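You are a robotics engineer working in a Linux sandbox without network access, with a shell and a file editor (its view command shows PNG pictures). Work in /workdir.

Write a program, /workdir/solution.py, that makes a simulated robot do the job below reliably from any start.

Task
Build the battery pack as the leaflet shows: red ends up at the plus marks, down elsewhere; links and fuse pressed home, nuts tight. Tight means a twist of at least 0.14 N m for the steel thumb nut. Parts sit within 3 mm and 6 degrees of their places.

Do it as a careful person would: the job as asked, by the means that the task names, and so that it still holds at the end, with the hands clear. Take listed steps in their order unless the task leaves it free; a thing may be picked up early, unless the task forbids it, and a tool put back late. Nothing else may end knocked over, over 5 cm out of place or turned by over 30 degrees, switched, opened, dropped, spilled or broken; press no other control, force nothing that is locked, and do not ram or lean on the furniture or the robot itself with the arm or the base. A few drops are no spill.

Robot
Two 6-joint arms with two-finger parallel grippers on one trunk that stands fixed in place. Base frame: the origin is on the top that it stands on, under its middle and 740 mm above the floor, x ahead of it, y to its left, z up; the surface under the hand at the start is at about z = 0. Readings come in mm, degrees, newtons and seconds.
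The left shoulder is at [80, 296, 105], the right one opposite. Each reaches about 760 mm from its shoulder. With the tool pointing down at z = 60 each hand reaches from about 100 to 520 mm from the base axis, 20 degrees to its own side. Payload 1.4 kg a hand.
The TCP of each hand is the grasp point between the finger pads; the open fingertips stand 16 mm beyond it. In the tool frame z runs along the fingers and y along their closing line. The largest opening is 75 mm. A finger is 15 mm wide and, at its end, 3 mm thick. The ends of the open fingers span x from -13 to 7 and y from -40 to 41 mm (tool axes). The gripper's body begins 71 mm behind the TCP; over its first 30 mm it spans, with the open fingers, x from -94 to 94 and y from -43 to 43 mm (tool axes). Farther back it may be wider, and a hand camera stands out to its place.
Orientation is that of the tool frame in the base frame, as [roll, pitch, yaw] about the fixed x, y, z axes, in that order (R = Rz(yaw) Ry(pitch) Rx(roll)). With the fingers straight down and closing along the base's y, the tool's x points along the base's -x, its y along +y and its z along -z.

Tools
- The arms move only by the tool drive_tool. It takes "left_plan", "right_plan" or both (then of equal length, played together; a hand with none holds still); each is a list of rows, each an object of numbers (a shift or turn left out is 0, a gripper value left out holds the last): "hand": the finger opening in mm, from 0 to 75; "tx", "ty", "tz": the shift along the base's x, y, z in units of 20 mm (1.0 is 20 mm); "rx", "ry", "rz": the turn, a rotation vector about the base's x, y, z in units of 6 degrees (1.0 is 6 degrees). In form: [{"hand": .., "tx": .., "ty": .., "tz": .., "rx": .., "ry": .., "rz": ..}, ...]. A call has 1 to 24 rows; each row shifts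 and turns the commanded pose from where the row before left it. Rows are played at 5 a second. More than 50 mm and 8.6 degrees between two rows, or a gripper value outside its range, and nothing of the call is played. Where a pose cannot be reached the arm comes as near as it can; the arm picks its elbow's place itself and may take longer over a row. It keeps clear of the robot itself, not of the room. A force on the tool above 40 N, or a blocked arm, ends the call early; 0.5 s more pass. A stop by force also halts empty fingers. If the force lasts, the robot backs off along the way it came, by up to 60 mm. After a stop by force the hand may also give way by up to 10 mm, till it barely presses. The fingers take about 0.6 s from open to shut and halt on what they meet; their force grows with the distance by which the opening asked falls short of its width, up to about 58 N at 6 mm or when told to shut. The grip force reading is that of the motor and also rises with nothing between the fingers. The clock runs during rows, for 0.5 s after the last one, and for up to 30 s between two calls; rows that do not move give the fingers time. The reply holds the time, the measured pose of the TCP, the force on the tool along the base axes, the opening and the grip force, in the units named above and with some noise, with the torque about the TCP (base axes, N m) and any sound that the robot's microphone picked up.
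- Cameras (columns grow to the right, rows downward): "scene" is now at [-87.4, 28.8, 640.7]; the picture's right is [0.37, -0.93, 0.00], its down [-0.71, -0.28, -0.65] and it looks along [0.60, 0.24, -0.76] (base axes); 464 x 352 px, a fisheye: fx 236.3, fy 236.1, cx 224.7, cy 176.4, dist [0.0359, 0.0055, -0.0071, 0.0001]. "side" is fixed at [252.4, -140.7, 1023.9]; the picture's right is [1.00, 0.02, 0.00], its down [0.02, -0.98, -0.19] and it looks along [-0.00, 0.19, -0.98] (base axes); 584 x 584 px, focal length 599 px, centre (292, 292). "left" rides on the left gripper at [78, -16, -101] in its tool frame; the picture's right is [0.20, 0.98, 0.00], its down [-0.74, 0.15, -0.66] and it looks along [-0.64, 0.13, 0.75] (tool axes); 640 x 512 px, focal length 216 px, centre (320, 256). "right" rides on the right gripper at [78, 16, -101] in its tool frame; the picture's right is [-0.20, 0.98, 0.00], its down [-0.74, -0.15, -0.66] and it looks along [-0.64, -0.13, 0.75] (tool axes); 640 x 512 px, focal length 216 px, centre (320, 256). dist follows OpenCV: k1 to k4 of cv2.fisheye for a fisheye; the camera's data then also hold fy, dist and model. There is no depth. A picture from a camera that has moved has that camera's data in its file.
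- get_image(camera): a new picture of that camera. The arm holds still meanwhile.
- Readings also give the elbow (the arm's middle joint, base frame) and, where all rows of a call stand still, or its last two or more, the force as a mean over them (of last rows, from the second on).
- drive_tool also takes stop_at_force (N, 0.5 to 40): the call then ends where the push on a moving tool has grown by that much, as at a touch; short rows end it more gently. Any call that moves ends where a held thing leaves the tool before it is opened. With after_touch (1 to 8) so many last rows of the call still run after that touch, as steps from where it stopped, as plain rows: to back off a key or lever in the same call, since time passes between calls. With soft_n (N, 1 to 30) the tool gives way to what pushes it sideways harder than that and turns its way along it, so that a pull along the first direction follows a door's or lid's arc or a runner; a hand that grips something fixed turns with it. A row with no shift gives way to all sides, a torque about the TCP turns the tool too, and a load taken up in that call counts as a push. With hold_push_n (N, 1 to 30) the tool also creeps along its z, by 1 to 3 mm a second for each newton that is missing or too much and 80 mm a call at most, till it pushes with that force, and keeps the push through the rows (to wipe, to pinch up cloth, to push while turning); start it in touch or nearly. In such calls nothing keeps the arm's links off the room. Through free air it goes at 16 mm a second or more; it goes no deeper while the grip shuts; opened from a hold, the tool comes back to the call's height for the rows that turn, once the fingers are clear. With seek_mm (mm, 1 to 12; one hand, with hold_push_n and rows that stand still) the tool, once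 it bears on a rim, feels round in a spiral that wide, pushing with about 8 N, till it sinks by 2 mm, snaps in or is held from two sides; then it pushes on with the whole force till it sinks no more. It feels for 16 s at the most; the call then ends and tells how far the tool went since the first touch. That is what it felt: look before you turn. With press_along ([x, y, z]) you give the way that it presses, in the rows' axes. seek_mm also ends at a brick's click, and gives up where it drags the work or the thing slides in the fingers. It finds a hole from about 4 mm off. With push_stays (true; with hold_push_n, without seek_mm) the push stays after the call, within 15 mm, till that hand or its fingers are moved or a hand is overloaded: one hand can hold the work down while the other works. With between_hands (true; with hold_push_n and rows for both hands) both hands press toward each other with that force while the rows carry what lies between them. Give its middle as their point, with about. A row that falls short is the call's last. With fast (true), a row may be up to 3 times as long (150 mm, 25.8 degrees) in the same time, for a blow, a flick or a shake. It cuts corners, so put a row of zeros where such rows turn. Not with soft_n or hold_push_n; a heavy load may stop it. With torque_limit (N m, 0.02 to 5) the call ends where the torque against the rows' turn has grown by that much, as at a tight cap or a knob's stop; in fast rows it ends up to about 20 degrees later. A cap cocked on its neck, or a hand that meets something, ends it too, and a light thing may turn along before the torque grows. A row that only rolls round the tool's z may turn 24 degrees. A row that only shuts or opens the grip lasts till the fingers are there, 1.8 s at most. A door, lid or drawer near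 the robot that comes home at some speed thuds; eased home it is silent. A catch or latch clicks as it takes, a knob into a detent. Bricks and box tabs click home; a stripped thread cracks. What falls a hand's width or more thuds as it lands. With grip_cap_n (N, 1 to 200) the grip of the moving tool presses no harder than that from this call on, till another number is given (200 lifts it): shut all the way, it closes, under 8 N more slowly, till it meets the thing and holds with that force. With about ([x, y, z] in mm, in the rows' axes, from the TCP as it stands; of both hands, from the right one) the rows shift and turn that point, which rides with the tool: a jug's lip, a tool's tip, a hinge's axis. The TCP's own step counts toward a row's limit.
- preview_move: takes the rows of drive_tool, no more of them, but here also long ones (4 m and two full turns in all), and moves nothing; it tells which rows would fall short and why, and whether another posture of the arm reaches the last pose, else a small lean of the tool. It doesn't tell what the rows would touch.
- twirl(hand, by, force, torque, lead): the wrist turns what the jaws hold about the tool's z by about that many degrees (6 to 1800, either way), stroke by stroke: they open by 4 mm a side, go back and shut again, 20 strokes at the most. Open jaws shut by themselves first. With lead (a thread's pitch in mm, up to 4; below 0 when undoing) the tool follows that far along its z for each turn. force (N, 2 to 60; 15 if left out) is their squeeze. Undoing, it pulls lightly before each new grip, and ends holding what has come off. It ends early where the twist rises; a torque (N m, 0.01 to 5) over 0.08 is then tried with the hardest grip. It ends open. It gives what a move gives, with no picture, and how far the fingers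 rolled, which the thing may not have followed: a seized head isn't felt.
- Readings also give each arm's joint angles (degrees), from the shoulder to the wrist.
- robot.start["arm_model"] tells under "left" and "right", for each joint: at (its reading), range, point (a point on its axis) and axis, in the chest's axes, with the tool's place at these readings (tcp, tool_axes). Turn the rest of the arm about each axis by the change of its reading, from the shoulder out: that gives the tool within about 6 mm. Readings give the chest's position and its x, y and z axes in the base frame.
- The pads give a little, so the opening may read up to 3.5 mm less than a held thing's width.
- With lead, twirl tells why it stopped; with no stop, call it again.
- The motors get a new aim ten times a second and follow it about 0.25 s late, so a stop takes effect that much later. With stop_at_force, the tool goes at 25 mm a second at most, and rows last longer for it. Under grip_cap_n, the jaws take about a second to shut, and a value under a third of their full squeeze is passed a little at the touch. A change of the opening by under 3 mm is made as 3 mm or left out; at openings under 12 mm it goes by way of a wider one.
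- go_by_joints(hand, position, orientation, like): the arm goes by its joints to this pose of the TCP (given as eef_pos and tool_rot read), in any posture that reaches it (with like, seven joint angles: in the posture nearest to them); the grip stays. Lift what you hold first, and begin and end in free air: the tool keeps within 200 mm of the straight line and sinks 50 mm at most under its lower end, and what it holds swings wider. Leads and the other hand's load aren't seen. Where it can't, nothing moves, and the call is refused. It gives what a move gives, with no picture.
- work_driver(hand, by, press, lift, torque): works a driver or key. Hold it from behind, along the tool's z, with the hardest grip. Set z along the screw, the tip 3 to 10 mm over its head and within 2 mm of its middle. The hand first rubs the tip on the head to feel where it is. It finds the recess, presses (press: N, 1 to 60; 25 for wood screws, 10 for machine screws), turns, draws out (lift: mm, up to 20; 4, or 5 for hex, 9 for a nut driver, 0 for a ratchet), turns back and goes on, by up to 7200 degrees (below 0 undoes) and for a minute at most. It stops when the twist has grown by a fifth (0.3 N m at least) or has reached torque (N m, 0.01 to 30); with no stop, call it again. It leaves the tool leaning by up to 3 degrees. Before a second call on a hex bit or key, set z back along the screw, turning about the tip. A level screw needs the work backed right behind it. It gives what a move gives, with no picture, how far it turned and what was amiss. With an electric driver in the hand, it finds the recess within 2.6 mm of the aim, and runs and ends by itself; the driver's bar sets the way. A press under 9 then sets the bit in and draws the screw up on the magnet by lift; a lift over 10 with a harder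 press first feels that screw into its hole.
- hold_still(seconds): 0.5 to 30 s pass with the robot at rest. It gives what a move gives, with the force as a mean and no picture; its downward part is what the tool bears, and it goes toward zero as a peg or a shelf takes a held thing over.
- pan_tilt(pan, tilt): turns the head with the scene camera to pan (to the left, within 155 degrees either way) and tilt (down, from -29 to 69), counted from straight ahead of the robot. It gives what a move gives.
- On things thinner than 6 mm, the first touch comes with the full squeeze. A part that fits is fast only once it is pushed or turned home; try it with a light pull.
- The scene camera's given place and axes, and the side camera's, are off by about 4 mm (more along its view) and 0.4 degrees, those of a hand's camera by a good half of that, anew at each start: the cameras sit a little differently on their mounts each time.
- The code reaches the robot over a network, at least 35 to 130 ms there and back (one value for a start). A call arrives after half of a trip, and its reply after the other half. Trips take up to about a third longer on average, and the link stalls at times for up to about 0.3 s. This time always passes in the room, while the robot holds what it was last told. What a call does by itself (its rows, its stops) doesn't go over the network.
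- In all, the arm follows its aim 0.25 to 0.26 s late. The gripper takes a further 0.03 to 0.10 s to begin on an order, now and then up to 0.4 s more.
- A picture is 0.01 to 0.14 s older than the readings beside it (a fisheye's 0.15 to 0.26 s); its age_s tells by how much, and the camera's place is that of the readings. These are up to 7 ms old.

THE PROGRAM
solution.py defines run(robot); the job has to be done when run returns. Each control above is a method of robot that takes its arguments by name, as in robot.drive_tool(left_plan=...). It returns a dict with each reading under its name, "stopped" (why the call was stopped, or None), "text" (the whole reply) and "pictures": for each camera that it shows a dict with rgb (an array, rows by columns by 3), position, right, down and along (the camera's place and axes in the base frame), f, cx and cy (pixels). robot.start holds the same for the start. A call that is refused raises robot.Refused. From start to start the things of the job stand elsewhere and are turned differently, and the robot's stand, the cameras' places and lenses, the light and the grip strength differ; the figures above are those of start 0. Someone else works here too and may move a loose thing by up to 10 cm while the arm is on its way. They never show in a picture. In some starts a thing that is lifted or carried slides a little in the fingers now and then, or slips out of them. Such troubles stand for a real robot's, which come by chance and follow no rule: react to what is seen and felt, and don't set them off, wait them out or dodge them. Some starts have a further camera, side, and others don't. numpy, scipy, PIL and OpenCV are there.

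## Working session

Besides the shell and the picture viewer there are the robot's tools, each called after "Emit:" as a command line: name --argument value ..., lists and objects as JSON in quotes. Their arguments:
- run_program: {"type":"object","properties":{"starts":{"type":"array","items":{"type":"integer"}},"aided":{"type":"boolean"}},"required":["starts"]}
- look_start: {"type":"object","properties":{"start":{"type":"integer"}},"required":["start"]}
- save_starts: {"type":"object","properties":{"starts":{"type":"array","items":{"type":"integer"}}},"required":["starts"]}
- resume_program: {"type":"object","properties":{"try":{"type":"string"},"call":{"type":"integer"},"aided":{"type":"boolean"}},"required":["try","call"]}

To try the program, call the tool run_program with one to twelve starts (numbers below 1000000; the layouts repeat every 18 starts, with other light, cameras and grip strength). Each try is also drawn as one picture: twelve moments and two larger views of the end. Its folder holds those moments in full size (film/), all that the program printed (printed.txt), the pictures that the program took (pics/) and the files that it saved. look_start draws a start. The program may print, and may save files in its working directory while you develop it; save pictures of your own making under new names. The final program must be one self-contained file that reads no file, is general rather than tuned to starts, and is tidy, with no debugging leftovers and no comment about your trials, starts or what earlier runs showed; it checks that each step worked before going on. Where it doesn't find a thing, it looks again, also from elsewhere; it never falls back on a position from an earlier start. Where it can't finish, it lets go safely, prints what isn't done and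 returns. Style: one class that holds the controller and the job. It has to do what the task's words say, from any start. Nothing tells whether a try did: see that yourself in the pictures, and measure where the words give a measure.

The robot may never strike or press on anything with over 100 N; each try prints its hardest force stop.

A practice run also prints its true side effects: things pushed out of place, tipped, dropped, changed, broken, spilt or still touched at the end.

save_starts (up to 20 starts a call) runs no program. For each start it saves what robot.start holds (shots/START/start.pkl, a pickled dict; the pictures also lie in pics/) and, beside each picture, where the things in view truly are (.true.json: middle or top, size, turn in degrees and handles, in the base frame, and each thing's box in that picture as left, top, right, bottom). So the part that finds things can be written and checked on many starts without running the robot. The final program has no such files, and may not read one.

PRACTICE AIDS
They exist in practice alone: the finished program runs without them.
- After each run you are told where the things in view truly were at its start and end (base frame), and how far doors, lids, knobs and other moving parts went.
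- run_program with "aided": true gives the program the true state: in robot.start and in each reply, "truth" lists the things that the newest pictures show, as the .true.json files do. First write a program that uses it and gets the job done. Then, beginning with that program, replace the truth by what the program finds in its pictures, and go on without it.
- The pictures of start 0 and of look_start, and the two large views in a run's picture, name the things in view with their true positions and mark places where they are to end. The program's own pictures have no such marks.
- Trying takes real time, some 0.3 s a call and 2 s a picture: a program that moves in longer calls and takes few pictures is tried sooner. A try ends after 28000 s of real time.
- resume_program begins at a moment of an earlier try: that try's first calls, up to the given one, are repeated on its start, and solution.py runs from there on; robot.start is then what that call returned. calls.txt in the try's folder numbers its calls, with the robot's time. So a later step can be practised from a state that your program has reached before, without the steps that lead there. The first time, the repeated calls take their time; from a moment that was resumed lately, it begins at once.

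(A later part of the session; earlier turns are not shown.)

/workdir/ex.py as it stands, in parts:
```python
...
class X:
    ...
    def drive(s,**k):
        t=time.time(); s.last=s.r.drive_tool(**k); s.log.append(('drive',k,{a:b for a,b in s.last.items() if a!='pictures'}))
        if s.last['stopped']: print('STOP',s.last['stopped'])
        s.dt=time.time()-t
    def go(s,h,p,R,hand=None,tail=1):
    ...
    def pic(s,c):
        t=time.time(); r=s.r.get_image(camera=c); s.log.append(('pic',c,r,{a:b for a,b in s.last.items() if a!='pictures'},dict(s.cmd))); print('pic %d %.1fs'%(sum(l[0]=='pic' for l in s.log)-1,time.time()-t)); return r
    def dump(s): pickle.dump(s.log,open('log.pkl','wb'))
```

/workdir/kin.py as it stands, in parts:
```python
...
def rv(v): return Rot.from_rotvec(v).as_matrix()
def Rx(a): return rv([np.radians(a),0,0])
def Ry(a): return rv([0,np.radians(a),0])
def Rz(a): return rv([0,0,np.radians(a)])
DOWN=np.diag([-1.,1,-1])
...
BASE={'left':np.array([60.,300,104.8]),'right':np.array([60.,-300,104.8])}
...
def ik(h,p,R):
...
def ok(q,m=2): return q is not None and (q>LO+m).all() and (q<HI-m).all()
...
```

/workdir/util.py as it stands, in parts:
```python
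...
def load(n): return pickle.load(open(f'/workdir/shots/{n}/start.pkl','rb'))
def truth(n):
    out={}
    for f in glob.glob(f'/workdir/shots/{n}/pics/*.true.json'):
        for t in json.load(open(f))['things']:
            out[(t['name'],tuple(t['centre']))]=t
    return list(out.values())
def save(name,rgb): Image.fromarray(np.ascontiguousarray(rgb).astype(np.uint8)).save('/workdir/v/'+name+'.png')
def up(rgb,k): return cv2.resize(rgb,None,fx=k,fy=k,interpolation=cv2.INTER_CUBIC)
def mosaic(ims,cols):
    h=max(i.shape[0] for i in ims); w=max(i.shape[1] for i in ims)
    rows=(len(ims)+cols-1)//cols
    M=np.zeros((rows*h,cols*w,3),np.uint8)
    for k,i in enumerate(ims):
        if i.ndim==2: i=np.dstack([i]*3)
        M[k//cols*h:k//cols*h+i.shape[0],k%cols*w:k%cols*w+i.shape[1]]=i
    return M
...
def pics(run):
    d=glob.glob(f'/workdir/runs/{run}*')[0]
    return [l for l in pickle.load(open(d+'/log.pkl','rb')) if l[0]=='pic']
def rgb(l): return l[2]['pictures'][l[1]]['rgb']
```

```bash
cd /workdir; cat >> util.py <<'E'
def project(p,X):
    X=np.asarray(X,float)-p['position']; x=X@p['right']; y=X@p['down']; z=X@p['along']
    if p.get('model')=='fisheye':
        r=np.hypot(x,y); t=np.arctan2(r,z); k=p['dist']; s=t*(1+k[0]*t**2+k[1]*t**4+k[2]*t**6+k[3]*t**8)/np.maximum(r,1e-9)
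    else: s=1/np.maximum(z,1e-3)
    return np.stack([p['cx']+p['f']*x*s,p['cy']+p.get('fy',p['f'])*y*s],-1)
def origin(n):
    t=[t for t in truth(n) if 'holder' in t['name']][0]['centre']; return np.array([t[0]+92,t[1],0.])
def top(p,O,z,xr,yr,k,grid=20):
    xs=np.arange(xr[1],xr[0],-1/k); ys=np.arange(yr[1],yr[0],-1/k)
    G=np.stack(np.broadcast_arrays(xs[:,None],ys[None,:],z),-1)+O
    uv=project(p,G).astype(np.float32)-0.5
    im=cv2.remap(p['rgb'],uv[...,0],uv[...,1],cv2.INTER_CUBIC)
    return ticks(im,xr,yr,k,grid) if grid else im
def ticks(im,xr,yr,k,grid):
    im=np.ascontiguousarray(im).astype(np.uint8)
    for x in range(-600,600,grid):
        for y in range(-600,600,grid): cv2.circle(im,(int((yr[1]-y)*k),int((xr[1]-x)*k)),1,(0,255,255),-1)
        cv2.putText(im,str(x),(0,int((xr[1]-x)*k)+4),0,.4,(255,255,0),1); cv2.putText(im,str(x),(int((yr[1]-x)*k)-10,10),0,.4,(255,255,0),1)
    return im
E
python3 -c "
from util import *
for a,b in ((0,18),(3,21),(8,26),(14,32)):
    A=sorted(tuple(t['centre']) for t in truth(a)); B=sorted(tuple(t['centre']) for t in truth(b)); print(a,b,A==B,len(set(A)&set(B)),len(A),list(load(b)['pictures']),load(b)['left_eef_pos'])
xr=(-160,180); yr=(-290,300); k=3
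ims=[]
ref=None
for n in range(18):
    im=top(load(n)['pictures']['side'],origin(n),10,xr,yr,k,0).astype(np.float32); im*=120/np.median(im[400:700,1400:1500].reshape(-1,3),0); ims.append(im)
ref=cv2.cvtColor(ims[4],7); W=[]
for im in ims:
    w=np.eye(2,3,dtype=np.float32); g=lambda a: cv2.GaussianBlur(a,(0,0),4)
    m=np.zeros(ref.shape,np.uint8); m[220:930,150:1600]=1
    try: _,w=cv2.findTransformECC(g(ref),g(cv2.cvtColor(im,7)),w,cv2.MOTION_AFFINE,(3,50,1e-5),m,1)
    except Exception as e: print('x')
    W.append(w)
M=np.mean(W,0); Mi=np.linalg.inv(np.vstack([M,[0,0,1]]))
out=[cv2.warpAffine(im,(np.vstack([w,[0,0,1]])@Mi)[:2],ref.shape[::-1],flags=cv2.WARP_INVERSE_MAP|1) for im,w in zip(ims,W)]
save('a',ticks(np.clip(np.median(out,0)*1.2,0,255),xr,yr,k,20))
"

```

```text
0 18 True 16 16 ['scene', 'right', 'left', 'side'] [388.8, 218.9, 132.1]
3 21 True 16 16 ['scene', 'right', 'left', 'side'] [238.5, 461.3, 137.8]
8 26 True 16 16 ['scene', 'right', 'left', 'side'] [397.2, 296.8, 132.9]
14 32 False 15 16 ['scene', 'right', 'left', 'side'] [398.9, 296.8, 132.5]
```

View /workdir/v/a.png

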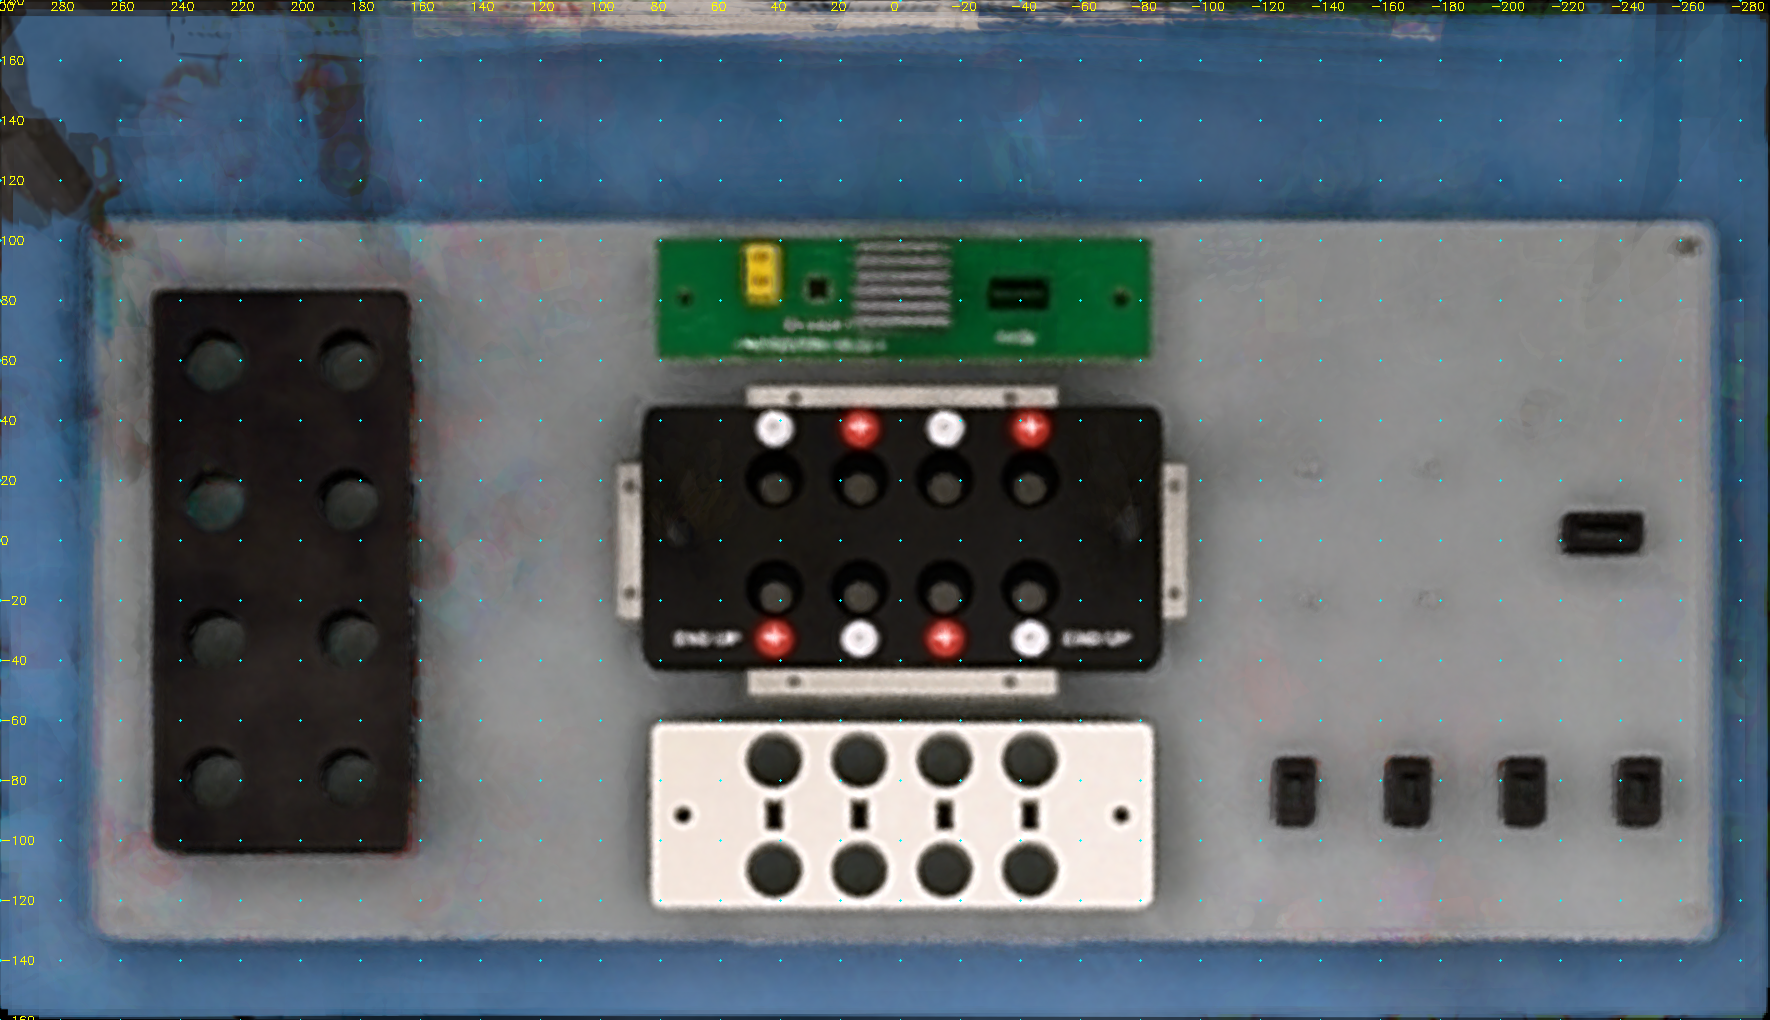

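```bash
cd /workdir
python3 -c "
from kin import *
def frame(z,x):
    z=np.array(z,float); z/=np.linalg.norm(z); x=np.array(x,float); x-=z*(x@z); x/=np.linalg.norm(x); return np.c_[x,np.cross(z,x),z]
for x in ([0,0,-1],[0,0,1],[1,0,0],[-1,0,0]):
  for z in ([0.3,-1,0],[0.3,-1,-.6]):
    print(x,z,ik('left',[330,30,230],frame(z,x)))
"
cat >> kin.py <<'E'
def frame(z,x):
    z=np.array(z,float); z/=np.linalg.norm(z); x=np.array(x,float); x-=z*(x@z); x/=np.linalg.norm(x); return np.c_[x,np.cross(z,x),z]
E
```

```text
[0, 0, -1] [0.3, -1, 0] [ 2.64332926e+01 -1.86967649e+01  1.41251964e+02 -3.25551994e+01
  4.31325368e+01  9.28434630e-15]
[0, 0, -1] [0.3, -1, -0.6] [ 33.00259345 -10.79135295 107.45630211  30.33353336  55.89172125
 -22.90593717]
[0, 0, 1] [0.3, -1, 0] [  26.43329257   -4.54755817  154.34766892  -59.80011075   43.1325368
 -180.        ]
[0, 0, 1] [0.3, -1, -0.6] [ 26.50564096 -17.21880737 128.78135407  18.44925758  50.80364773
 152.05333092]
[1, 0, 0] [0.3, -1, 0] [ 34.28194769 -21.64527096 153.86020381 -42.21493285  50.98119193
 -90.        ]
[1, 0, 0] [0.3, -1, -0.6] [  37.11697032  -21.98797611  125.59130641   21.84852727   59.21159259
 -118.52671309]
[-1, 0, 0] [0.3, -1, 0] [ 20.35388593  -5.16275098 142.01738844 -46.85463746  37.05313017
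  90.        ]
[-1, 0, 0] [0.3, -1, -0.6] [ 24.31713608  -6.69114373 110.38653849  27.51303831  49.14205415
  51.69131924]
```

```bash
cd /workdir; cat > solution.py <<'E'
import sys; sys.path.insert(0,'/workdir')
from ex import *
def run(robot):
    x=X(robot)
    x.go('left',[360,220,190],Ry(-20)@DOWN)
    x.go('left',[330,140,230],frame([0.2,-1,-.5],[0,0,-1]))
    x.go('left',[300,70,235],frame([0.1,-1,0],[0,0,-1]))
    for w in (75,50,25,10,0):
        x.drive(left_plan=[{'hand':w}]*4); print(x.last['left_width'],x.last['left_finger_force']); x.pic('left')
    x.drive(left_plan=[{'hand':75}]*4)
    x.go('right',[330,-200,140],DOWN)
    for yaw,w,y in ((0,75,-80),(0,0,-60),(45,40,-60),(90,75,-40),(90,0,-40),(135,40,-60)):
        x.go('right',[310,y,140],Rz(yaw)@DOWN,hand=w,tail=3); x.pic('left'); x.pic('right')
    x.go('right',[330,-200,140],Rz(45)@DOWN)
    x.go('right',[330,-200,140],Rz(-45)@DOWN)
    x.go('right',[310,-110,140],Rz(-60)@DOWN,hand=40,tail=3); x.pic('left')
    x.go('right',[330,-200,140],DOWN,hand=75)
    x.go('left',[330,140,230],frame([0.2,-1,-.5],[0,0,-1]))
    x.go('left',[360,200,190],Ry(-20)@DOWN)
    rng=np.random.default_rng(1)
    for h in ('left','right'):
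        n=0
        while n<25:
            p=rng.uniform([250,-60,135],[400,260,200]) if h=='left' else rng.uniform([250,-120,135],[400,160,200])
            a=np.degrees(np.arctan2(*(p-BASE[h])[1::-1]))
            R=Rz(a)@Ry(-rng.uniform(0,35))@Rx(rng.uniform(-25,25))@Rz(rng.uniform(-90,90))@DOWN
            q=ik(h,p,R)
            if not ok(q,5): continue
            c=p+R@[78,0,-101]; look=R@[-.25,0,1]; g=c-look*c[2]/look[2]
            if abs(g[0]-345)>90 or abs(g[1]-140)>200 or c[2]<130: continue
            p0,R0=x.cmd[h]
            if not all(ok(ik(h,p0+(p-p0)*t,rv(Rot.from_matrix(R@R0.T).as_rotvec()*t)@R0)) for t in np.linspace(0,1,12)): continue
            x.go(h,p,R); x.pic(h); n+=1
        if h=='left': x.go('left',[330,220,190],Ry(-20)@DOWN); x.go('left',[230,400,130],Rz(30)@DOWN)
    x.dump()
E
```

```text
(no output)
```

Emit:
run_program --starts '[11,29,5]'

```text
start 11: the program ran to its end; ended at 184 s after 140 calls; force stops 0; side effects: none; picture: runs/005_start11/film.png
truly, at the start (base frame, mm): light blue lithium cell middle [426.0, 407.0, 43.0], turned -132.0 degrees; light blue lithium cell middle [467.0, 409.0, 33.0], turned -59.0 degrees; light blue lithium cell middle [223.0, 398.0, 43.0], turned -31.0 degrees; light blue lithium cell middle [301.0, 405.0, 43.0], turned 89.0 degrees; light blue lithium cell middle [423.0, 267.0, 43.0], turned -152.0 degrees; light blue lithium cell middle [471.0, 231.0, 33.0], turned 62.0 degrees; light blue lithium cell middle [470.0, 323.0, 33.0], turned -23.0 degrees; light blue lithium cell middle [363.0, 259.0, 43.0], turned 42.0 degrees; white cell holder middle [253.0, 140.0, 22.0], turned -90.0 degrees; black spacer middle [392.0, -65.0, 17.0], turned 76.0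 degrees; black spacer middle [427.0, 15.0, 17.0], turned -178.0 degrees; protection board middle [425.0, 140.0, 25.0], turned -90.0 degrees; orange link middle [96.0, 33.0, 7.0], turned 84.0 degrees; orange link middle [216.0, -25.0, 17.0], turned -175.0 degrees; orange link middle [324.0, -178.0, 7.0], turned 1.0 degrees; orange link middle [93.0, -130.0, 7.0], turned 81.0 degrees
truly, at the end (base frame, mm): light blue lithium cell middle [426.0, 407.0, 43.0], turned -132.0 degrees; light blue lithium cell middle [467.0, 409.0, 33.0], turned -59.0 degrees; light blue lithium cell middle [223.0, 398.0, 43.0], turned -31.0 degrees; light blue lithium cell middle [301.0, 405.0, 43.0], turned 89.0 degrees; light blue lithium cell middle [423.0, 267.0, 43.0], turned -152.0 degrees; light blue lithium cell middle [471.0, 231.0, 33.0], turned 62.0 degrees; light blue lithium cell middle [470.0, 323.0, 33.0], turned -23.0 degrees; light blue lithium cell middle [363.0, 259.0, 43.0], turned 42.0 degrees; white cell holder middle [253.0, 140.0, 22.0], turned -90.0 degrees; black spacer middle [392.0, -65.0, 17.0], turned 76.0 degrees; black spacer middle [427.0, 15.0, 17.0], turned -178.0 degrees; protection board middle [425.0, 140.0, 25.0], turned -90.0 degrees; orange link middle [96.0, 33.0, 7.0], turned 84.0 degrees; orange link middle [216.0, -25.0, 17.0], turned -175.0 degrees; orange link middle [324.0, -178.0, 7.0], turned 1.0 degrees; orange link middle [93.0, -130.0, 7.0], turned 81.0 degrees
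0.6s
right want [269.8 -11.7 157. ] err [-0.1 -0.7 -3.6] [0.3 0.1 0.7] dq [-0.5 -0.1  1.2 -1.2 -0.8 -0.9] [-0.4, -0.9, -2.6] 1.2s t=139.8
pic 51 0.9s
right want [344.8  52.6 137.1] err [ 1.8 -1.3 -0.6] [-0.1 -0.3 -0.7] dq [ 0.  -0.   0.2 -0.4  0.6  0.4] [1.2, 1.6, 0.8] 3.4s t=145.1
pic 52 0.7s
right want [291.6  34.1 171.2] err [ 0.2 -1.1 -0.4] [ 0.2 -0.3  0. ] dq [-0.  -0.6  1.2 -0.9  0.1 -0.1] [-2.2, -4.3, -3.3] 1.7s t=147.8
pic 53 0.9s
right want [343. -50. 161.] err [ 0.1 -3.  -0.6] [-0.6  0.1 -0.7] dq [-0.   0.  -0.   0.3  0.7  0.3] [2.7, 2.2, 0.9] 1.1s t=149.6
pic 54 0.6s
right want [279.5 -51.8 167.1] err [ 1.6 -0.9  1.7] [ 0.1 -0.1  0.3] dq [-0.3  0.1 -0.4  0.1 -0.1 -0.6] [-2.2, -1.9, -2.0] 0.9s t=151.1
pic 55 0.6s
right want [282.   98.  153.1] err [ 1.3 -4.9  0.8] [-0.5 -0.   0. ] dq [-0.5 -0.3  0.   0.6 -0.1 -0.6] [-1.0, -3.3, -2.1] 1.3s t=153.2
pic 56 0.7s
right want [276.2  15.9 159.5] err [ 1.2 -1.  -1.7] [-0.2 -0.1  0.3] dq [-0.3  0.3  0.1 -0.2 -0.1 -0.7] [0.3, 0.3, -1.4] 1.7s t=155.7
pic 57 0.9s
right want [ 375.  -105.5  188.8] err [ 1.8 -1.6 -1.4] [-0.3 -0.2 -0.6] dq [-0.1  0.   0.3 -0.6  0.5  0.4] [-0.4, 0.4, -0.4] 2.2s t=159.4
pic 58 0.6s
right want [274.1   3.7 163.6] err [ 0.2 -1.4  0.4] [ 0.2 -0.3 -0. ] dq [-0.  -0.5  0.7 -0.5  0.1 -0.1] [-0.8, -2.3, -0.8] 1.3s t=161.6
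pic 59 0.6s
right want [280.6 -21.1 170.3] err [ 0.5 -0.6 -2.6] [ 0.7  0.1 -0.3] dq [-0.1 -0.5  1.1 -1.2 -0.3  0.2] [1.4, 2.0, 1.3] 1.4s t=164.1
pic 60 0.8s
right want [353.7 113.2 158.2] err [ 0.1 -3.9  0.4] [-0.5  0.2 -0.5] dq [-0.1 -0.3  0.2  0.4  0.2  0.3] [-2.0, -2.3, -1.3] 1.3s t=166.2
pic 61 0.6s
right want [279.6  13.6 160.1] err [ 2.5 -1.9 -1.4] [-0.4 -0.1 -0.2] dq [-0.4  0.3 -0.  -0.   0.3 -0.4] [3.1, 4.5, 2.1] 3.6s t=171.7
pic 62 0.7s
right want [321.5  59.1 160. ] err [ 0.4 -2.4 -1. ] [-0.4  0.3 -0.7] dq [-0.2  0.1 -0.1  0.5  0.3  0.5] [-2.1, -2.4, -1.0] 1.2s t=173.8
pic 63 1.0s
right want [263.8 -61.2 199.5] err [ 4.6 -0.9 -1.3] [-0.5 -0.2  0.1] dq [-0.5  1.  -0.7  0.1  0.2 -0.7] [3.2, 0.8, 1.1] 1.6s t=176.3
pic 64 0.6s
right want [352.2   3.2 162.1] err [ 0.2 -0.1  0. ] [-0.   0.4 -0.5] dq [-0.1  0.6 -0.7  0.6 -0.1  0.4] [-2.5, -4.1, -2.1] 2.1s t=179.8
pic 65 0.6s
right want [265.6  -9.8 143.9] err [ 2.2 -0.5 -1.3] [-0.7  0.   0. ] dq [-0.1  0.9 -0.8  0.5  0.4 -0.3] [-1.8, -1.3, -1.4] 1.7s t=182.5
pic 66 0.6s
right want [357.4  35.8 162.5] err [ 2.2  0.8 -0. ] [-0.5  0.2 -0.5] dq [ 0.   0.8 -1.3  0.7  0.5  0.4] [-5.5, -3.5, -2.3] 1.1s t=184.3
pic 67 0.8s

start 29: the program ran to its end; ended at 185 s after 140 calls; force stops 0; side effects: none; picture: runs/005_start29/film.png
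truly, at the start (base frame, mm): light blue lithium cell middle [426.0, 407.0, 43.0], turned -132.0 degrees; light blue lithium cell middle [467.0, 409.0, 33.0], turned -59.0 degrees; light blue lithium cell middle [223.0, 398.0, 43.0], turned -31.0 degrees; light blue lithium cell middle [301.0, 405.0, 43.0], turned 89.0 degrees; light blue lithium cell middle [423.0, 267.0, 43.0], turned -152.0 degrees; light blue lithium cell middle [471.0, 231.0, 33.0], turned 62.0 degrees; light blue lithium cell middle [470.0, 323.0, 33.0], turned -23.0 degrees; light blue lithium cell middle [363.0, 259.0, 43.0], turned 42.0 degrees; white cell holder middle [253.0, 140.0, 22.0], turned -90.0 degrees; black spacer middle [392.0, -65.0, 17.0], turned 76.0 degrees; black spacer middle [427.0, 15.0, 17.0], turned -178.0 degrees; protection board middle [425.0, 140.0, 25.0], turned -90.0 degrees; orange link middle [96.0, 33.0, 7.0], turned 84.0 degrees; orange link middle [216.0, -25.0, 17.0], turned -175.0 degrees; orange link middle [324.0, -178.0, 7.0], turned 1.0 degrees; orange link middle [93.0, -130.0, 7.0], turned 81.0 degrees
truly, at the end (base frame, mm): light blue lithium cell middle [426.0, 407.0, 43.0], turned -132.0 degrees; light blue lithium cell middle [467.0, 409.0, 33.0], turned -59.0 degrees; light blue lithium cell middle [223.0, 398.0, 43.0], turned -31.0 degrees; light blue lithium cell middle [301.0, 405.0, 43.0], turned 89.0 degrees; light blue lithium cell middle [423.0, 267.0, 43.0], turned -152.0 degrees; light blue lithium cell middle [471.0, 231.0, 33.0], turned 62.0 degrees; light blue lithium cell middle [470.0, 323.0, 33.0], turned -23.0 degrees; light blue lithium cell middle [363.0, 259.0, 43.0], turned 42.0 degrees; white cell holder middle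 [253.0, 140.0, 22.0], turned -90.0 degrees; black spacer middle [392.0, -65.0, 17.0], turned 76.0 degrees; black spacer middle [427.0, 15.0, 17.0], turned -178.0 degrees; protection board middle [425.0, 140.0, 25.0], turned -90.0 degrees; orange link middle [96.0, 33.0, 7.0], turned 84.0 degrees; orange link middle [216.0, -25.0, 17.0], turned -175.0 degrees; orange link middle [324.0, -178.0, 7.0], turned 1.0 degrees; orange link middle [93.0, -130.0, 7.0], turned 81.0 degrees
pic 50 0.7s
right want [269.8 -11.7 157. ] err [ 0.8 -1.  -0.1] [0.4 0.2 0.5] dq [-0.7 -0.   0.2 -0.3 -0.9 -0.7] [-1.0, -1.6, -2.1] 1.2s t=140.1
pic 51 0.9s
right want [344.8  52.6 137.1] err [ 0.9 -0.9  0.2] [ 0.2 -0.3 -0.7] dq [ 0.  -0.3  0.6 -0.8  0.5  0.6] [-2.1, -3.1, -1.0] 3.4s t=145.4
pic 52 0.7s
right want [291.6  34.1 171.2] err [ 0.1 -1.1 -0.4] [ 0.  -0.2  0.2] dq [-0.  -0.4  0.8 -0.5  0.1 -0.3] [-1.6, -3.2, -2.2] 1.7s t=148.2
pic 53 1.0s
right want [343. -50. 161.] err [-0.3 -2.3 -1.5] [-0.6  0.1 -0.5] dq [0.1 0.1 0.1 0.3 0.7 0.2] [2.0, 2.2, 2.4] 1.1s t=149.9
pic 54 0.6s
right want [279.5 -51.8 167.1] err [ 0.7 -0.7  0.6] [ 0.3 -0.3  0.6] dq [-0.1 -0.3  0.3 -0.5 -0.1 -0.6] [-1.8, -3.4, -2.9] 0.9s t=151.4
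pic 55 0.6s
right want [282.   98.  153.1] err [-0.1 -3.5 -0.3] [-0.6  0.3 -0.1] dq [-0.2 -0.   0.   0.7  0.  -0.1] [-2.1, -3.7, -1.9] 1.4s t=153.5
pic 56 0.7s
right want [276.2  15.9 159.5] err [ 0.8 -0.9 -1.3] [-0.2 -0.3  0.3] dq [-0.2  0.1  0.2 -0.2  0.1 -0.6] [2.6, 3.6, 1.8] 1.5s t=156.2
pic 57 0.8s
right want [ 375.  -105.5  188.8] err [ 2.  -2.5 -0.3] [-0.3 -0.2 -0.4] dq [-0.3  0.1 -0.1 -0.2  0.4 -0. ] [2.0, 0.7, 1.9] 2.4s t=159.9
pic 58 0.6s
right want [274.1   3.7 163.6] err [ 0.8 -0.7  0. ] [ 0.1 -0.2  0.3] dq [-0.  -0.3  0.4 -0.4  0.  -0.5] [-0.9, -3.8, -2.5] 1.4s t=162.0
pic 59 0.7s
right want [280.6 -21.1 170.3] err [ 0.7 -1.1 -1.5] [ 0.5  0.1 -0.3] dq [-0.2 -0.4  0.9 -0.9 -0.3  0. ] [1.7, 2.5, 0.9] 1.5s t=164.5
pic 60 0.9s
right want [353.7 113.2 158.2] err [-0.6 -4.3 -0.9] [-0.4  0.  -0.5] dq [-0.1 -0.6  0.9 -0.1  0.3  0.3] [-2.6, -3.7, -1.9] 1.2s t=166.6
pic 61 0.7s
right want [279.6  13.6 160.1] err [ 3.   0.3 -0.8] [-0.2 -0.3 -0.1] dq [-0.2  0.4 -0.2 -0.2  0.3 -0.4] [-0.8, -0.4, -0.4] 3.3s t=172.1
pic 62 0.7s
right want [321.5  59.1 160. ] err [ 0.5 -2.8 -1.2] [-0.7  0.3 -0.8] dq [-0.1  0.3 -0.4  0.7  0.5  0.5] [-3.2, -2.5, -2.1] 1.4s t=174.2
pic 63 1.2s
right want [263.8 -61.2 199.5] err [ 2.8 -1.4 -0.5] [-0.3 -0.1  0. ] dq [-0.4  0.5 -0.5  0.1  0.2 -0.5] [0.9, 0.7, 0.6] 1.5s t=176.8
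pic 64 0.6s
right want [352.2   3.2 162.1] err [ 0.6 -0.7  0.2] [ 0.3  0.2 -0.5] dq [-0.3  0.2 -0.2  0.1 -0.3  0.4] [-0.1, -0.6, 1.1] 2.1s t=180.3
pic 65 0.6s
right want [265.6  -9.8 143.9] err [ 2.5 -1.5 -1.9] [-0.6  0.1  0.2] dq [-0.3  0.8 -0.6  0.4  0.1 -0.6] [2.4, 3.1, 1.1] 1.7s t=183.0
pic 66 0.7s
right want [357.4  35.8 162.5] err [ 0.2 -2.   0.1] [-0.6  0.5 -0.5] dq [-0.2  0.4 -0.7  1.   0.3  0.3] [-3.1, -1.8, -0.6] 1.1s t=184.7
pic 67 0.9s

start 5: the program ran to its end; ended at 182 s after 140 calls; force stops 0; side effects: none; picture: runs/005_start5/film.png
truly, at the start (base frame, mm): light blue lithium cell middle [238.0, 202.0, 43.0], turned 165.0 degrees; light blue lithium cell middle [185.0, 241.0, 43.0], turned -123.0 degrees; light blue lithium cell middle [151.0, 290.0, 33.0], turned 13.0 degrees; light blue lithium cell middle [374.0, 376.0, 33.0], turned -177.0 degrees; light blue lithium cell middle [283.0, 201.0, 43.0], turned -141.0 degrees; light blue lithium cell middle [429.0, 291.0, 33.0], turned -80.0 degrees; light blue lithium cell middle [359.0, 203.0, 43.0], turned -174.0 degrees; light blue lithium cell middle [416.0, 211.0, 33.0], turned 120.0 degrees; white cell holder middle [203.0, 90.0, 22.0], turned -90.0 degrees; black spacer middle [380.0, -38.0, 17.0], turned 179.0 degrees; black spacer middle [380.0, -121.0, 17.0], turned 62.0 degrees; protection board middle [375.0, 90.0, 25.0], turned -90.0 degrees; orange link middle [352.0, -252.0, 7.0], turned -10.0 degrees; orange link middle [68.0, -86.0, 7.0], turned -114.0 degrees; orange link middle [185.0, -73.0, 17.0], turned -69.0 degrees; orange link middle [246.0, -200.0, 9.0], turned -105.0 degrees
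truly, at the end (base frame, mm): light blue lithium cell middle [238.0, 202.0, 43.0], turned 165.0 degrees; light blue lithium cell middle [185.0, 241.0, 43.0], turned -123.0 degrees; light blue lithium cell middle [151.0, 290.0, 33.0], turned 13.0 degrees; light blue lithium cell middle [374.0, 376.0, 33.0], turned -177.0 degrees; light blue lithium cell middle [283.0, 201.0, 43.0], turned -141.0 degrees; light blue lithium cell middle [429.0, 291.0, 33.0], turned -80.0 degrees; light blue lithium cell middle [359.0, 203.0, 43.0], turned -174.0 degrees; light blue lithium cell middle [416.0, 211.0, 33.0], turned 120.0 degrees; white cell holder middle [203.0, 90.0, 22.0], turned -90.0 degrees; black spacer middle [380.0, -38.0, 17.0], turned 179.0 degrees; black spacer middle [380.0, -121.0, 17.0], turned 62.0 degrees; protection board middle [375.0, 90.0, 25.0], turned -90.0 degrees; orange link middle [352.0, -252.0, 7.0], turned -10.0 degrees; orange link middle [68.0, -86.0, 7.0], turned -114.0 degrees; orange link middle [185.0, -73.0, 17.0], turned -69.0 degrees; orange link middle [246.0, -200.0, 9.0], turned -105.0 degrees
 0.7s
right want [269.8 -11.7 157. ] err [ 0.9  1.2 -1.3] [-0.   0.1  0. ] dq [-0.1  0.4  0.1 -0.3 -0.1 -0. ] [-1.4, -1.7, -2.6] 1.2s t=137.8
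pic 51 1.1s
right want [344.8  52.6 137.1] err [ 1.5 -1.1 -0.5] [ 0.4 -0.1 -0.8] dq [-0.1 -0.3  0.8 -1.1  0.2  0.7] [-2.1, -3.6, -1.6] 3.6s t=143.1
pic 52 0.7s
right want [291.6  34.1 171.2] err [ 0.3 -1.  -1.7] [ 0.  -0.  -0.3] dq [-0.1 -0.2  0.8 -0.5  0.   0.2] [3.4, 5.1, 2.0] 2.0s t=145.9
pic 53 1.0s
right want [343. -50. 161.] err [ 0.3 -2.1 -2.3] [-0.3  0.2 -1.1] dq [-0.   0.   0.4 -0.3  0.7  0.8] [3.0, 2.3, 2.0] 1.1s t=147.5
pic 54 0.8s
right want [279.5 -51.8 167.1] err [ 0.9 -0.2 -0.6] [ 0.3 -0.5  0. ] dq [-0.1 -0.3  0.6 -0.8  0.2 -0.1] [-1.3, -2.0, -1.9] 1.0s t=149.0
pic 55 0.6s
right want [282.   98.  153.1] err [ 0.  -3.  -1.7] [-0.7  0.2 -0.2] dq [-0.2  0.1  0.   0.5  0.1 -0.1] [-2.5, -3.5, -1.8] 1.3s t=151.1
pic 56 0.7s
right want [276.2  15.9 159.5] err [ 1.7 -0.6 -0.8] [-0.3 -0.2 -0.2] dq [-0.2  0.2 -0.1 -0.1  0.3 -0.1] [2.1, 4.0, 1.6] 1.6s t=153.6
pic 57 0.9s
right want [ 375.  -105.5  188.8] err [ 2.6 -2.3 -0.8] [-0.1 -0.  -1. ] dq [-0.4  0.1  0.1 -0.5  0.3  0.6] [1.3, 0.3, 0.5] 2.4s t=157.2
pic 58 0.6s
right want [274.1   3.7 163.6] err [ 0.7 -0.4 -0.5] [ 0.3 -0.1 -0.3] dq [-0.1 -0.3  0.5 -0.5  0.   0.1] [-1.9, -3.5, -2.8] 1.4s t=159.3
pic 59 0.6s
right want [280.6 -21.1 170.3] err [ 0.8 -0.8 -1.7] [ 0.6 -0.1 -0.8] dq [-0.2 -0.2  0.8 -0.9 -0.1  0.7] [0.4, -2.2, -1.3] 1.5s t=161.8
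pic 60 0.7s
right want [353.7 113.2 158.2] err [ 0.2 -3.1 -1.5] [ 0.1  0.3 -1. ] dq [-0.1 -0.6  1.2 -0.9  0.2  1. ] [-3.8, -2.8, -2.0] 1.3s t=163.9
pic 61 0.5s
right want [279.6  13.6 160.1] err [ 2.7  0.4 -0.6] [-0.2 -0.2 -0.4] dq [-0.2  0.5 -0.4 -0.   0.4  0.1] [1.7, 3.5, 0.8] 3.4s t=169.4
pic 62 0.7s
right want [321.5  59.1 160. ] err [ 1.8 -2.2 -0.8] [-0.4  0.4 -1. ] dq [-0.3  0.4 -0.5  0.6  0.3  0.6] [-3.4, -3.4, -1.9] 1.4s t=171.4
pic 63 1.1s
right want [263.8 -61.2 199.5] err [ 3.2  0.7 -1.6] [-0.7 -0.2 -0.4] dq [ 0.1  0.7 -0.5 -0.1  0.7  0.3] [2.7, 0.6, 1.1] 1.6s t=173.9
pic 64 0.7s
right want [352.2   3.2 162.1] err [ 0.7 -0.8 -0.4] [ 0.1  0.2 -0.9] dq [-0.2  0.4 -0.3  0.2  0.2  0.7] [-2.1, -2.5, -1.7] 2.2s t=177.4
pic 65 0.7s
right want [265.6  -9.8 143.9] err [ 2.6  0.2 -1.4] [-0.8  0.2 -0.5] dq [-0.   0.9 -0.9  0.5  0.5  0.3] [3.5, 3.0, 1.1] 1.7s t=180.1
pic 66 0.6s
right want [357.4  35.8 162.5] err [ 2.3  0.7 -0.8] [-0.6  0.4 -0.9] dq [ 0.   0.8 -1.2  0.7  0.7  0.8] [-4.7, -2.2, -3.0] 1.1s t=181.8
pic 67 0.9s
```

```bash
cd /workdir; ls -la --time-style=full-iso runs/005*/log.pkl runs/005*/solution.py | cut -c30-; head -12 runs/005_start5/printed.txt | cut -c1-100; python3 -c "
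from util import *
L=pics('005_start5')
save('a',mosaic([rgb(L[i])[::-1,::-1] for i in (0,2,4,5,7,9,11,13,17)],3))
"

```

```text
5950 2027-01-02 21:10:52.302942942 +0000 runs/005_start11/log.pkl
1857 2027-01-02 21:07:59.288664515 +0000 runs/005_start11/solution.py
5857 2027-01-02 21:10:53.590942989 +0000 runs/005_start29/log.pkl
1857 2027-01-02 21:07:59.783670185 +0000 runs/005_start29/solution.py
7581 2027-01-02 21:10:53.930943002 +0000 runs/005_start5/log.pkl
1857 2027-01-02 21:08:00.139672964 +0000 runs/005_start5/solution.py
left want [360 220 190] err [-1.2 -0.5  0. ] [-0.1  0.4 -0.1] dq [-0.   0.2 -0.2  0.3 -0.2 -0.1] [2.
left want [330 140 230] err [1.1 0.5 0.3] [ 0.2 -0.1  0.3] dq [ 0.1  0.  -0.3 -0.1  0.4  0.4] [-2.2,
left want [300  70 235] err [1.6 0.4 0.8] [ 0.3 -0.1  0.4] dq [ 0.1 -0.1 -0.6  1.6  0.5 -0.9] [2.0, 
75.0 0.1
pic 0 0.7s
49.9 0.0
pic 1 0.6s
25.0 0.2
pic 2 0.6s
9.9 0.1
pic 3 0.9s
0.0 39.9
```

View /workdir/v/a.png

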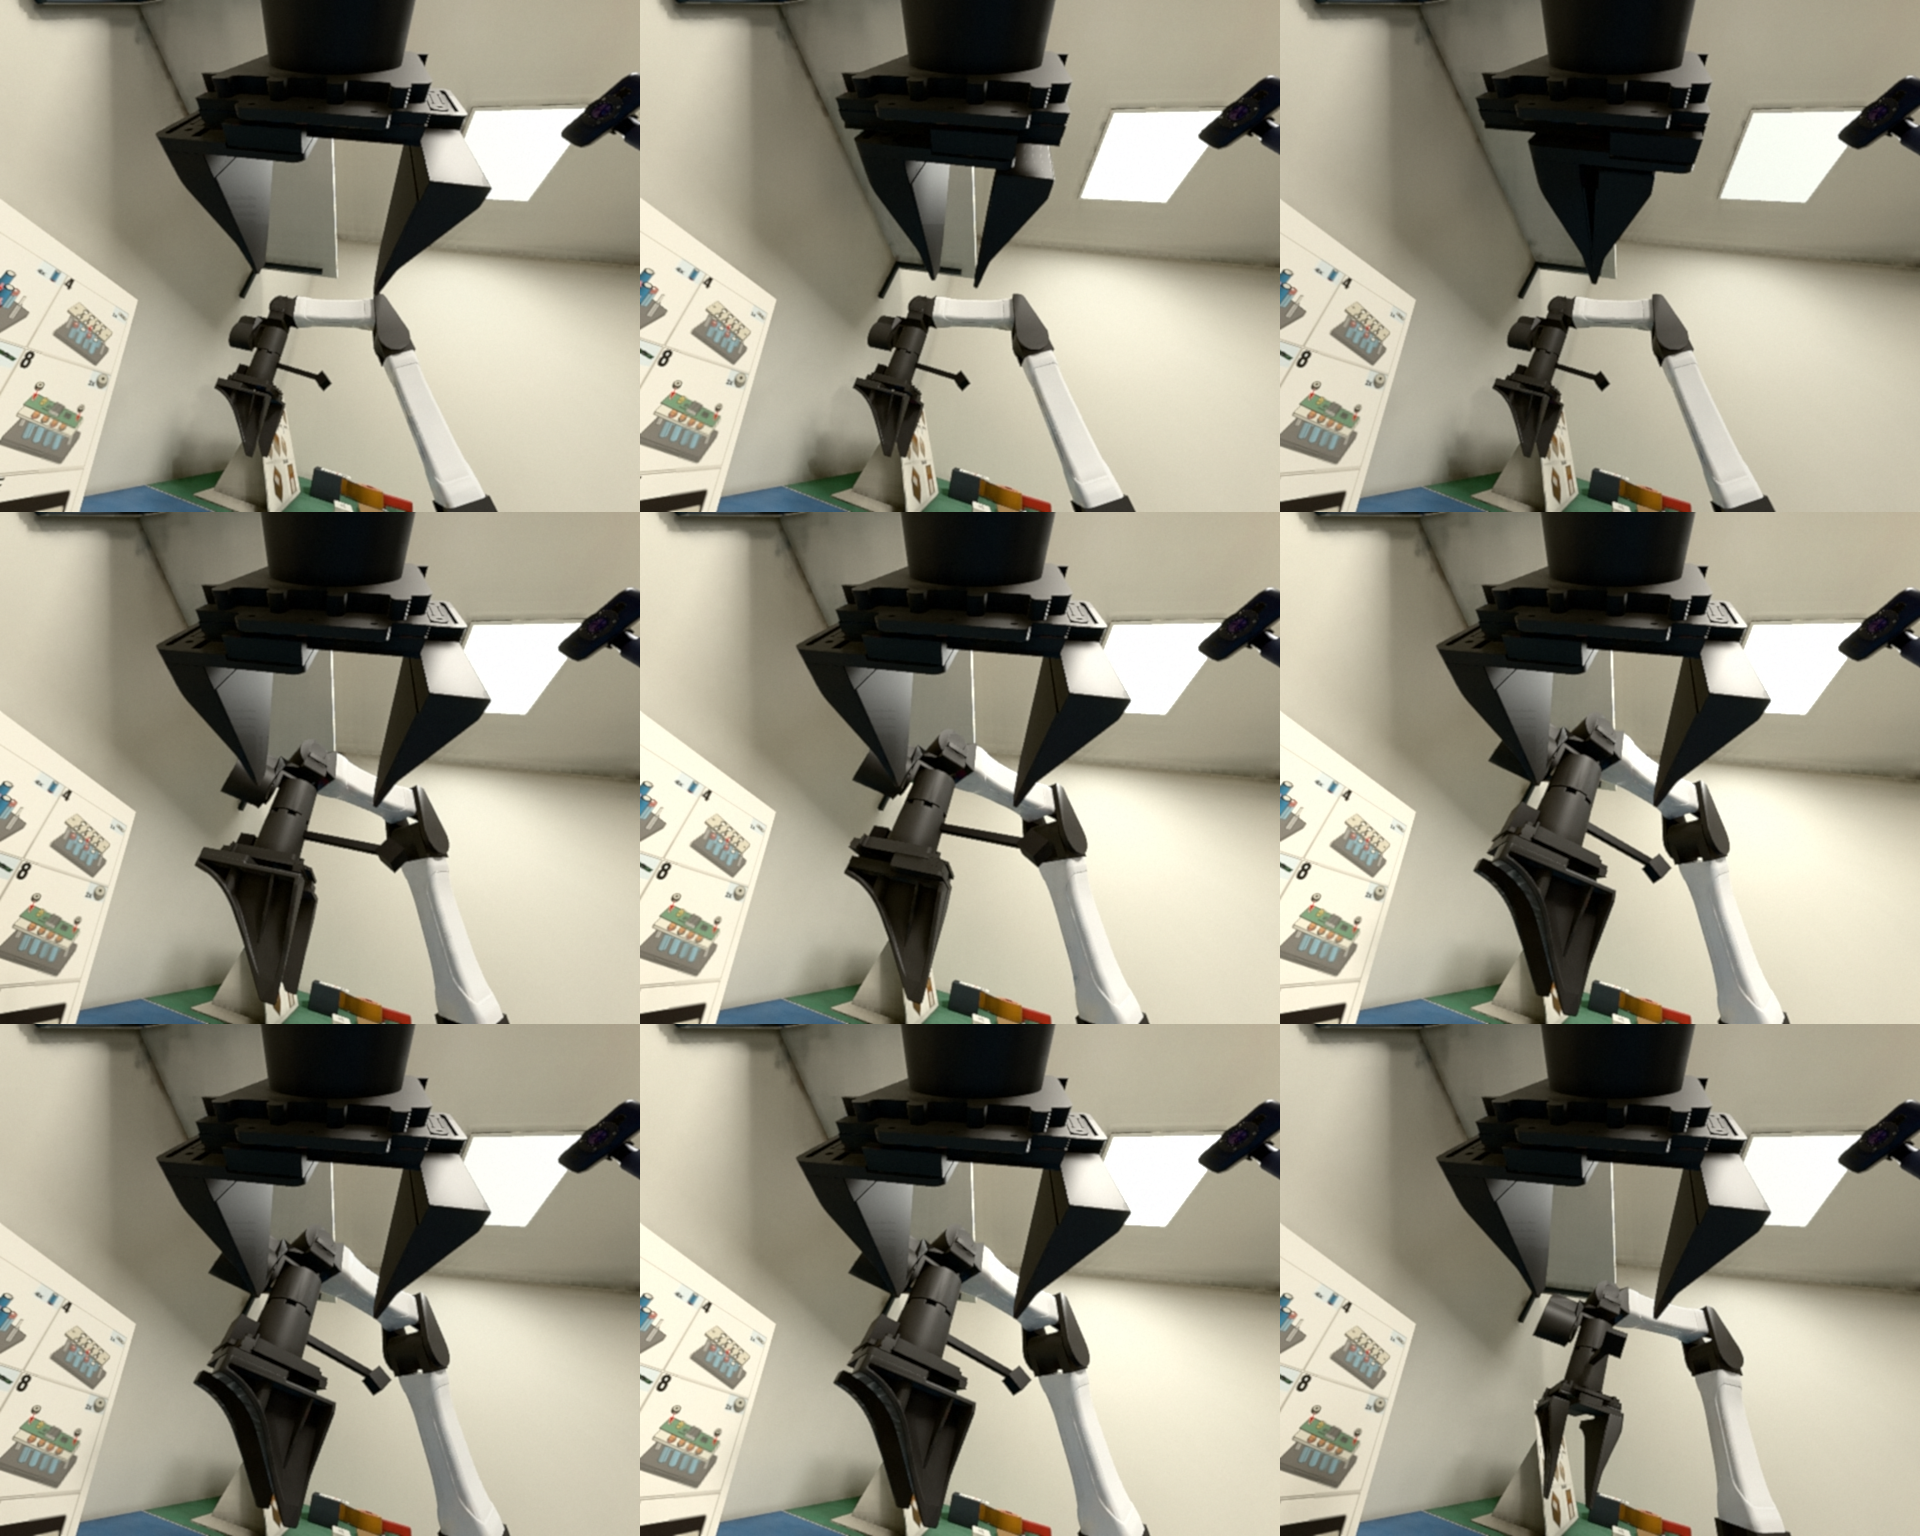

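```bash
cd /workdir; cat >> util.py <<'E'
from scipy.spatial.transform import Rotation as Rot
def toolpose(st,h): return np.array(st[h+'_eef_pos']),Rot.from_euler('xyz',st[h+'_tool_rot'],degrees=True).as_matrix()
def plane(p,O,U,V,ur,vr,k,grid=10,gamma=.6):
    us=np.arange(ur[0],ur[1],1/k); vs=np.arange(vr[0],vr[1],1/k)
    G=O+us[None,:,None]*U+vs[:,None,None]*V
    uv=project(p,G).astype(np.float32)-0.5
    im=cv2.remap(p['rgb'],uv[...,0],uv[...,1],cv2.INTER_CUBIC); im=(255*(im/255.)**gamma).astype(np.uint8)
    for x in range(-600,600,grid):
        for y in range(-600,600,grid): cv2.circle(im,(int((x-ur[0])*k),int((y-vr[0])*k)),1,(0,255,255),-1)
        if x%(2*grid)==0: cv2.putText(im,str(x),(0,int((x-vr[0])*k)+4),0,.4,(255,0,0),1); cv2.putText(im,str(x),(int((x-ur[0])*k)-10,10),0,.4,(255,0,0),1)
    return im
E
python3 -c "
from util import *
L=pics('005_start5'); ims=[]
l=L[7]; p,R=toolpose(l[3],'right'); ims.append(plane(l[2]['pictures']['left'],p,R[:,0],R[:,2],(-130,120),(-270,50),3.5))
l=L[17]; p,R=toolpose(l[3],'right'); ims.append(plane(l[2]['pictures']['left'],p,R[:,1],R[:,2],(-110,110),(-270,50),3.5))
save('a',mosaic(ims,2))
ims=[]
for i,s in ((0,1),(0,-1),(4,0)):
  l=L[i]; p,R=toolpose(l[3],'left'); P=l[2]['pictures']['left']
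  ims.append((255*(up(P['rgb'][200:420,140:500],3)/255.).clip(0,1)**.55).astype(np.uint8))
save('b',mosaic([ims[0],ims[2]],1))
"

```

```text
(no output)
```

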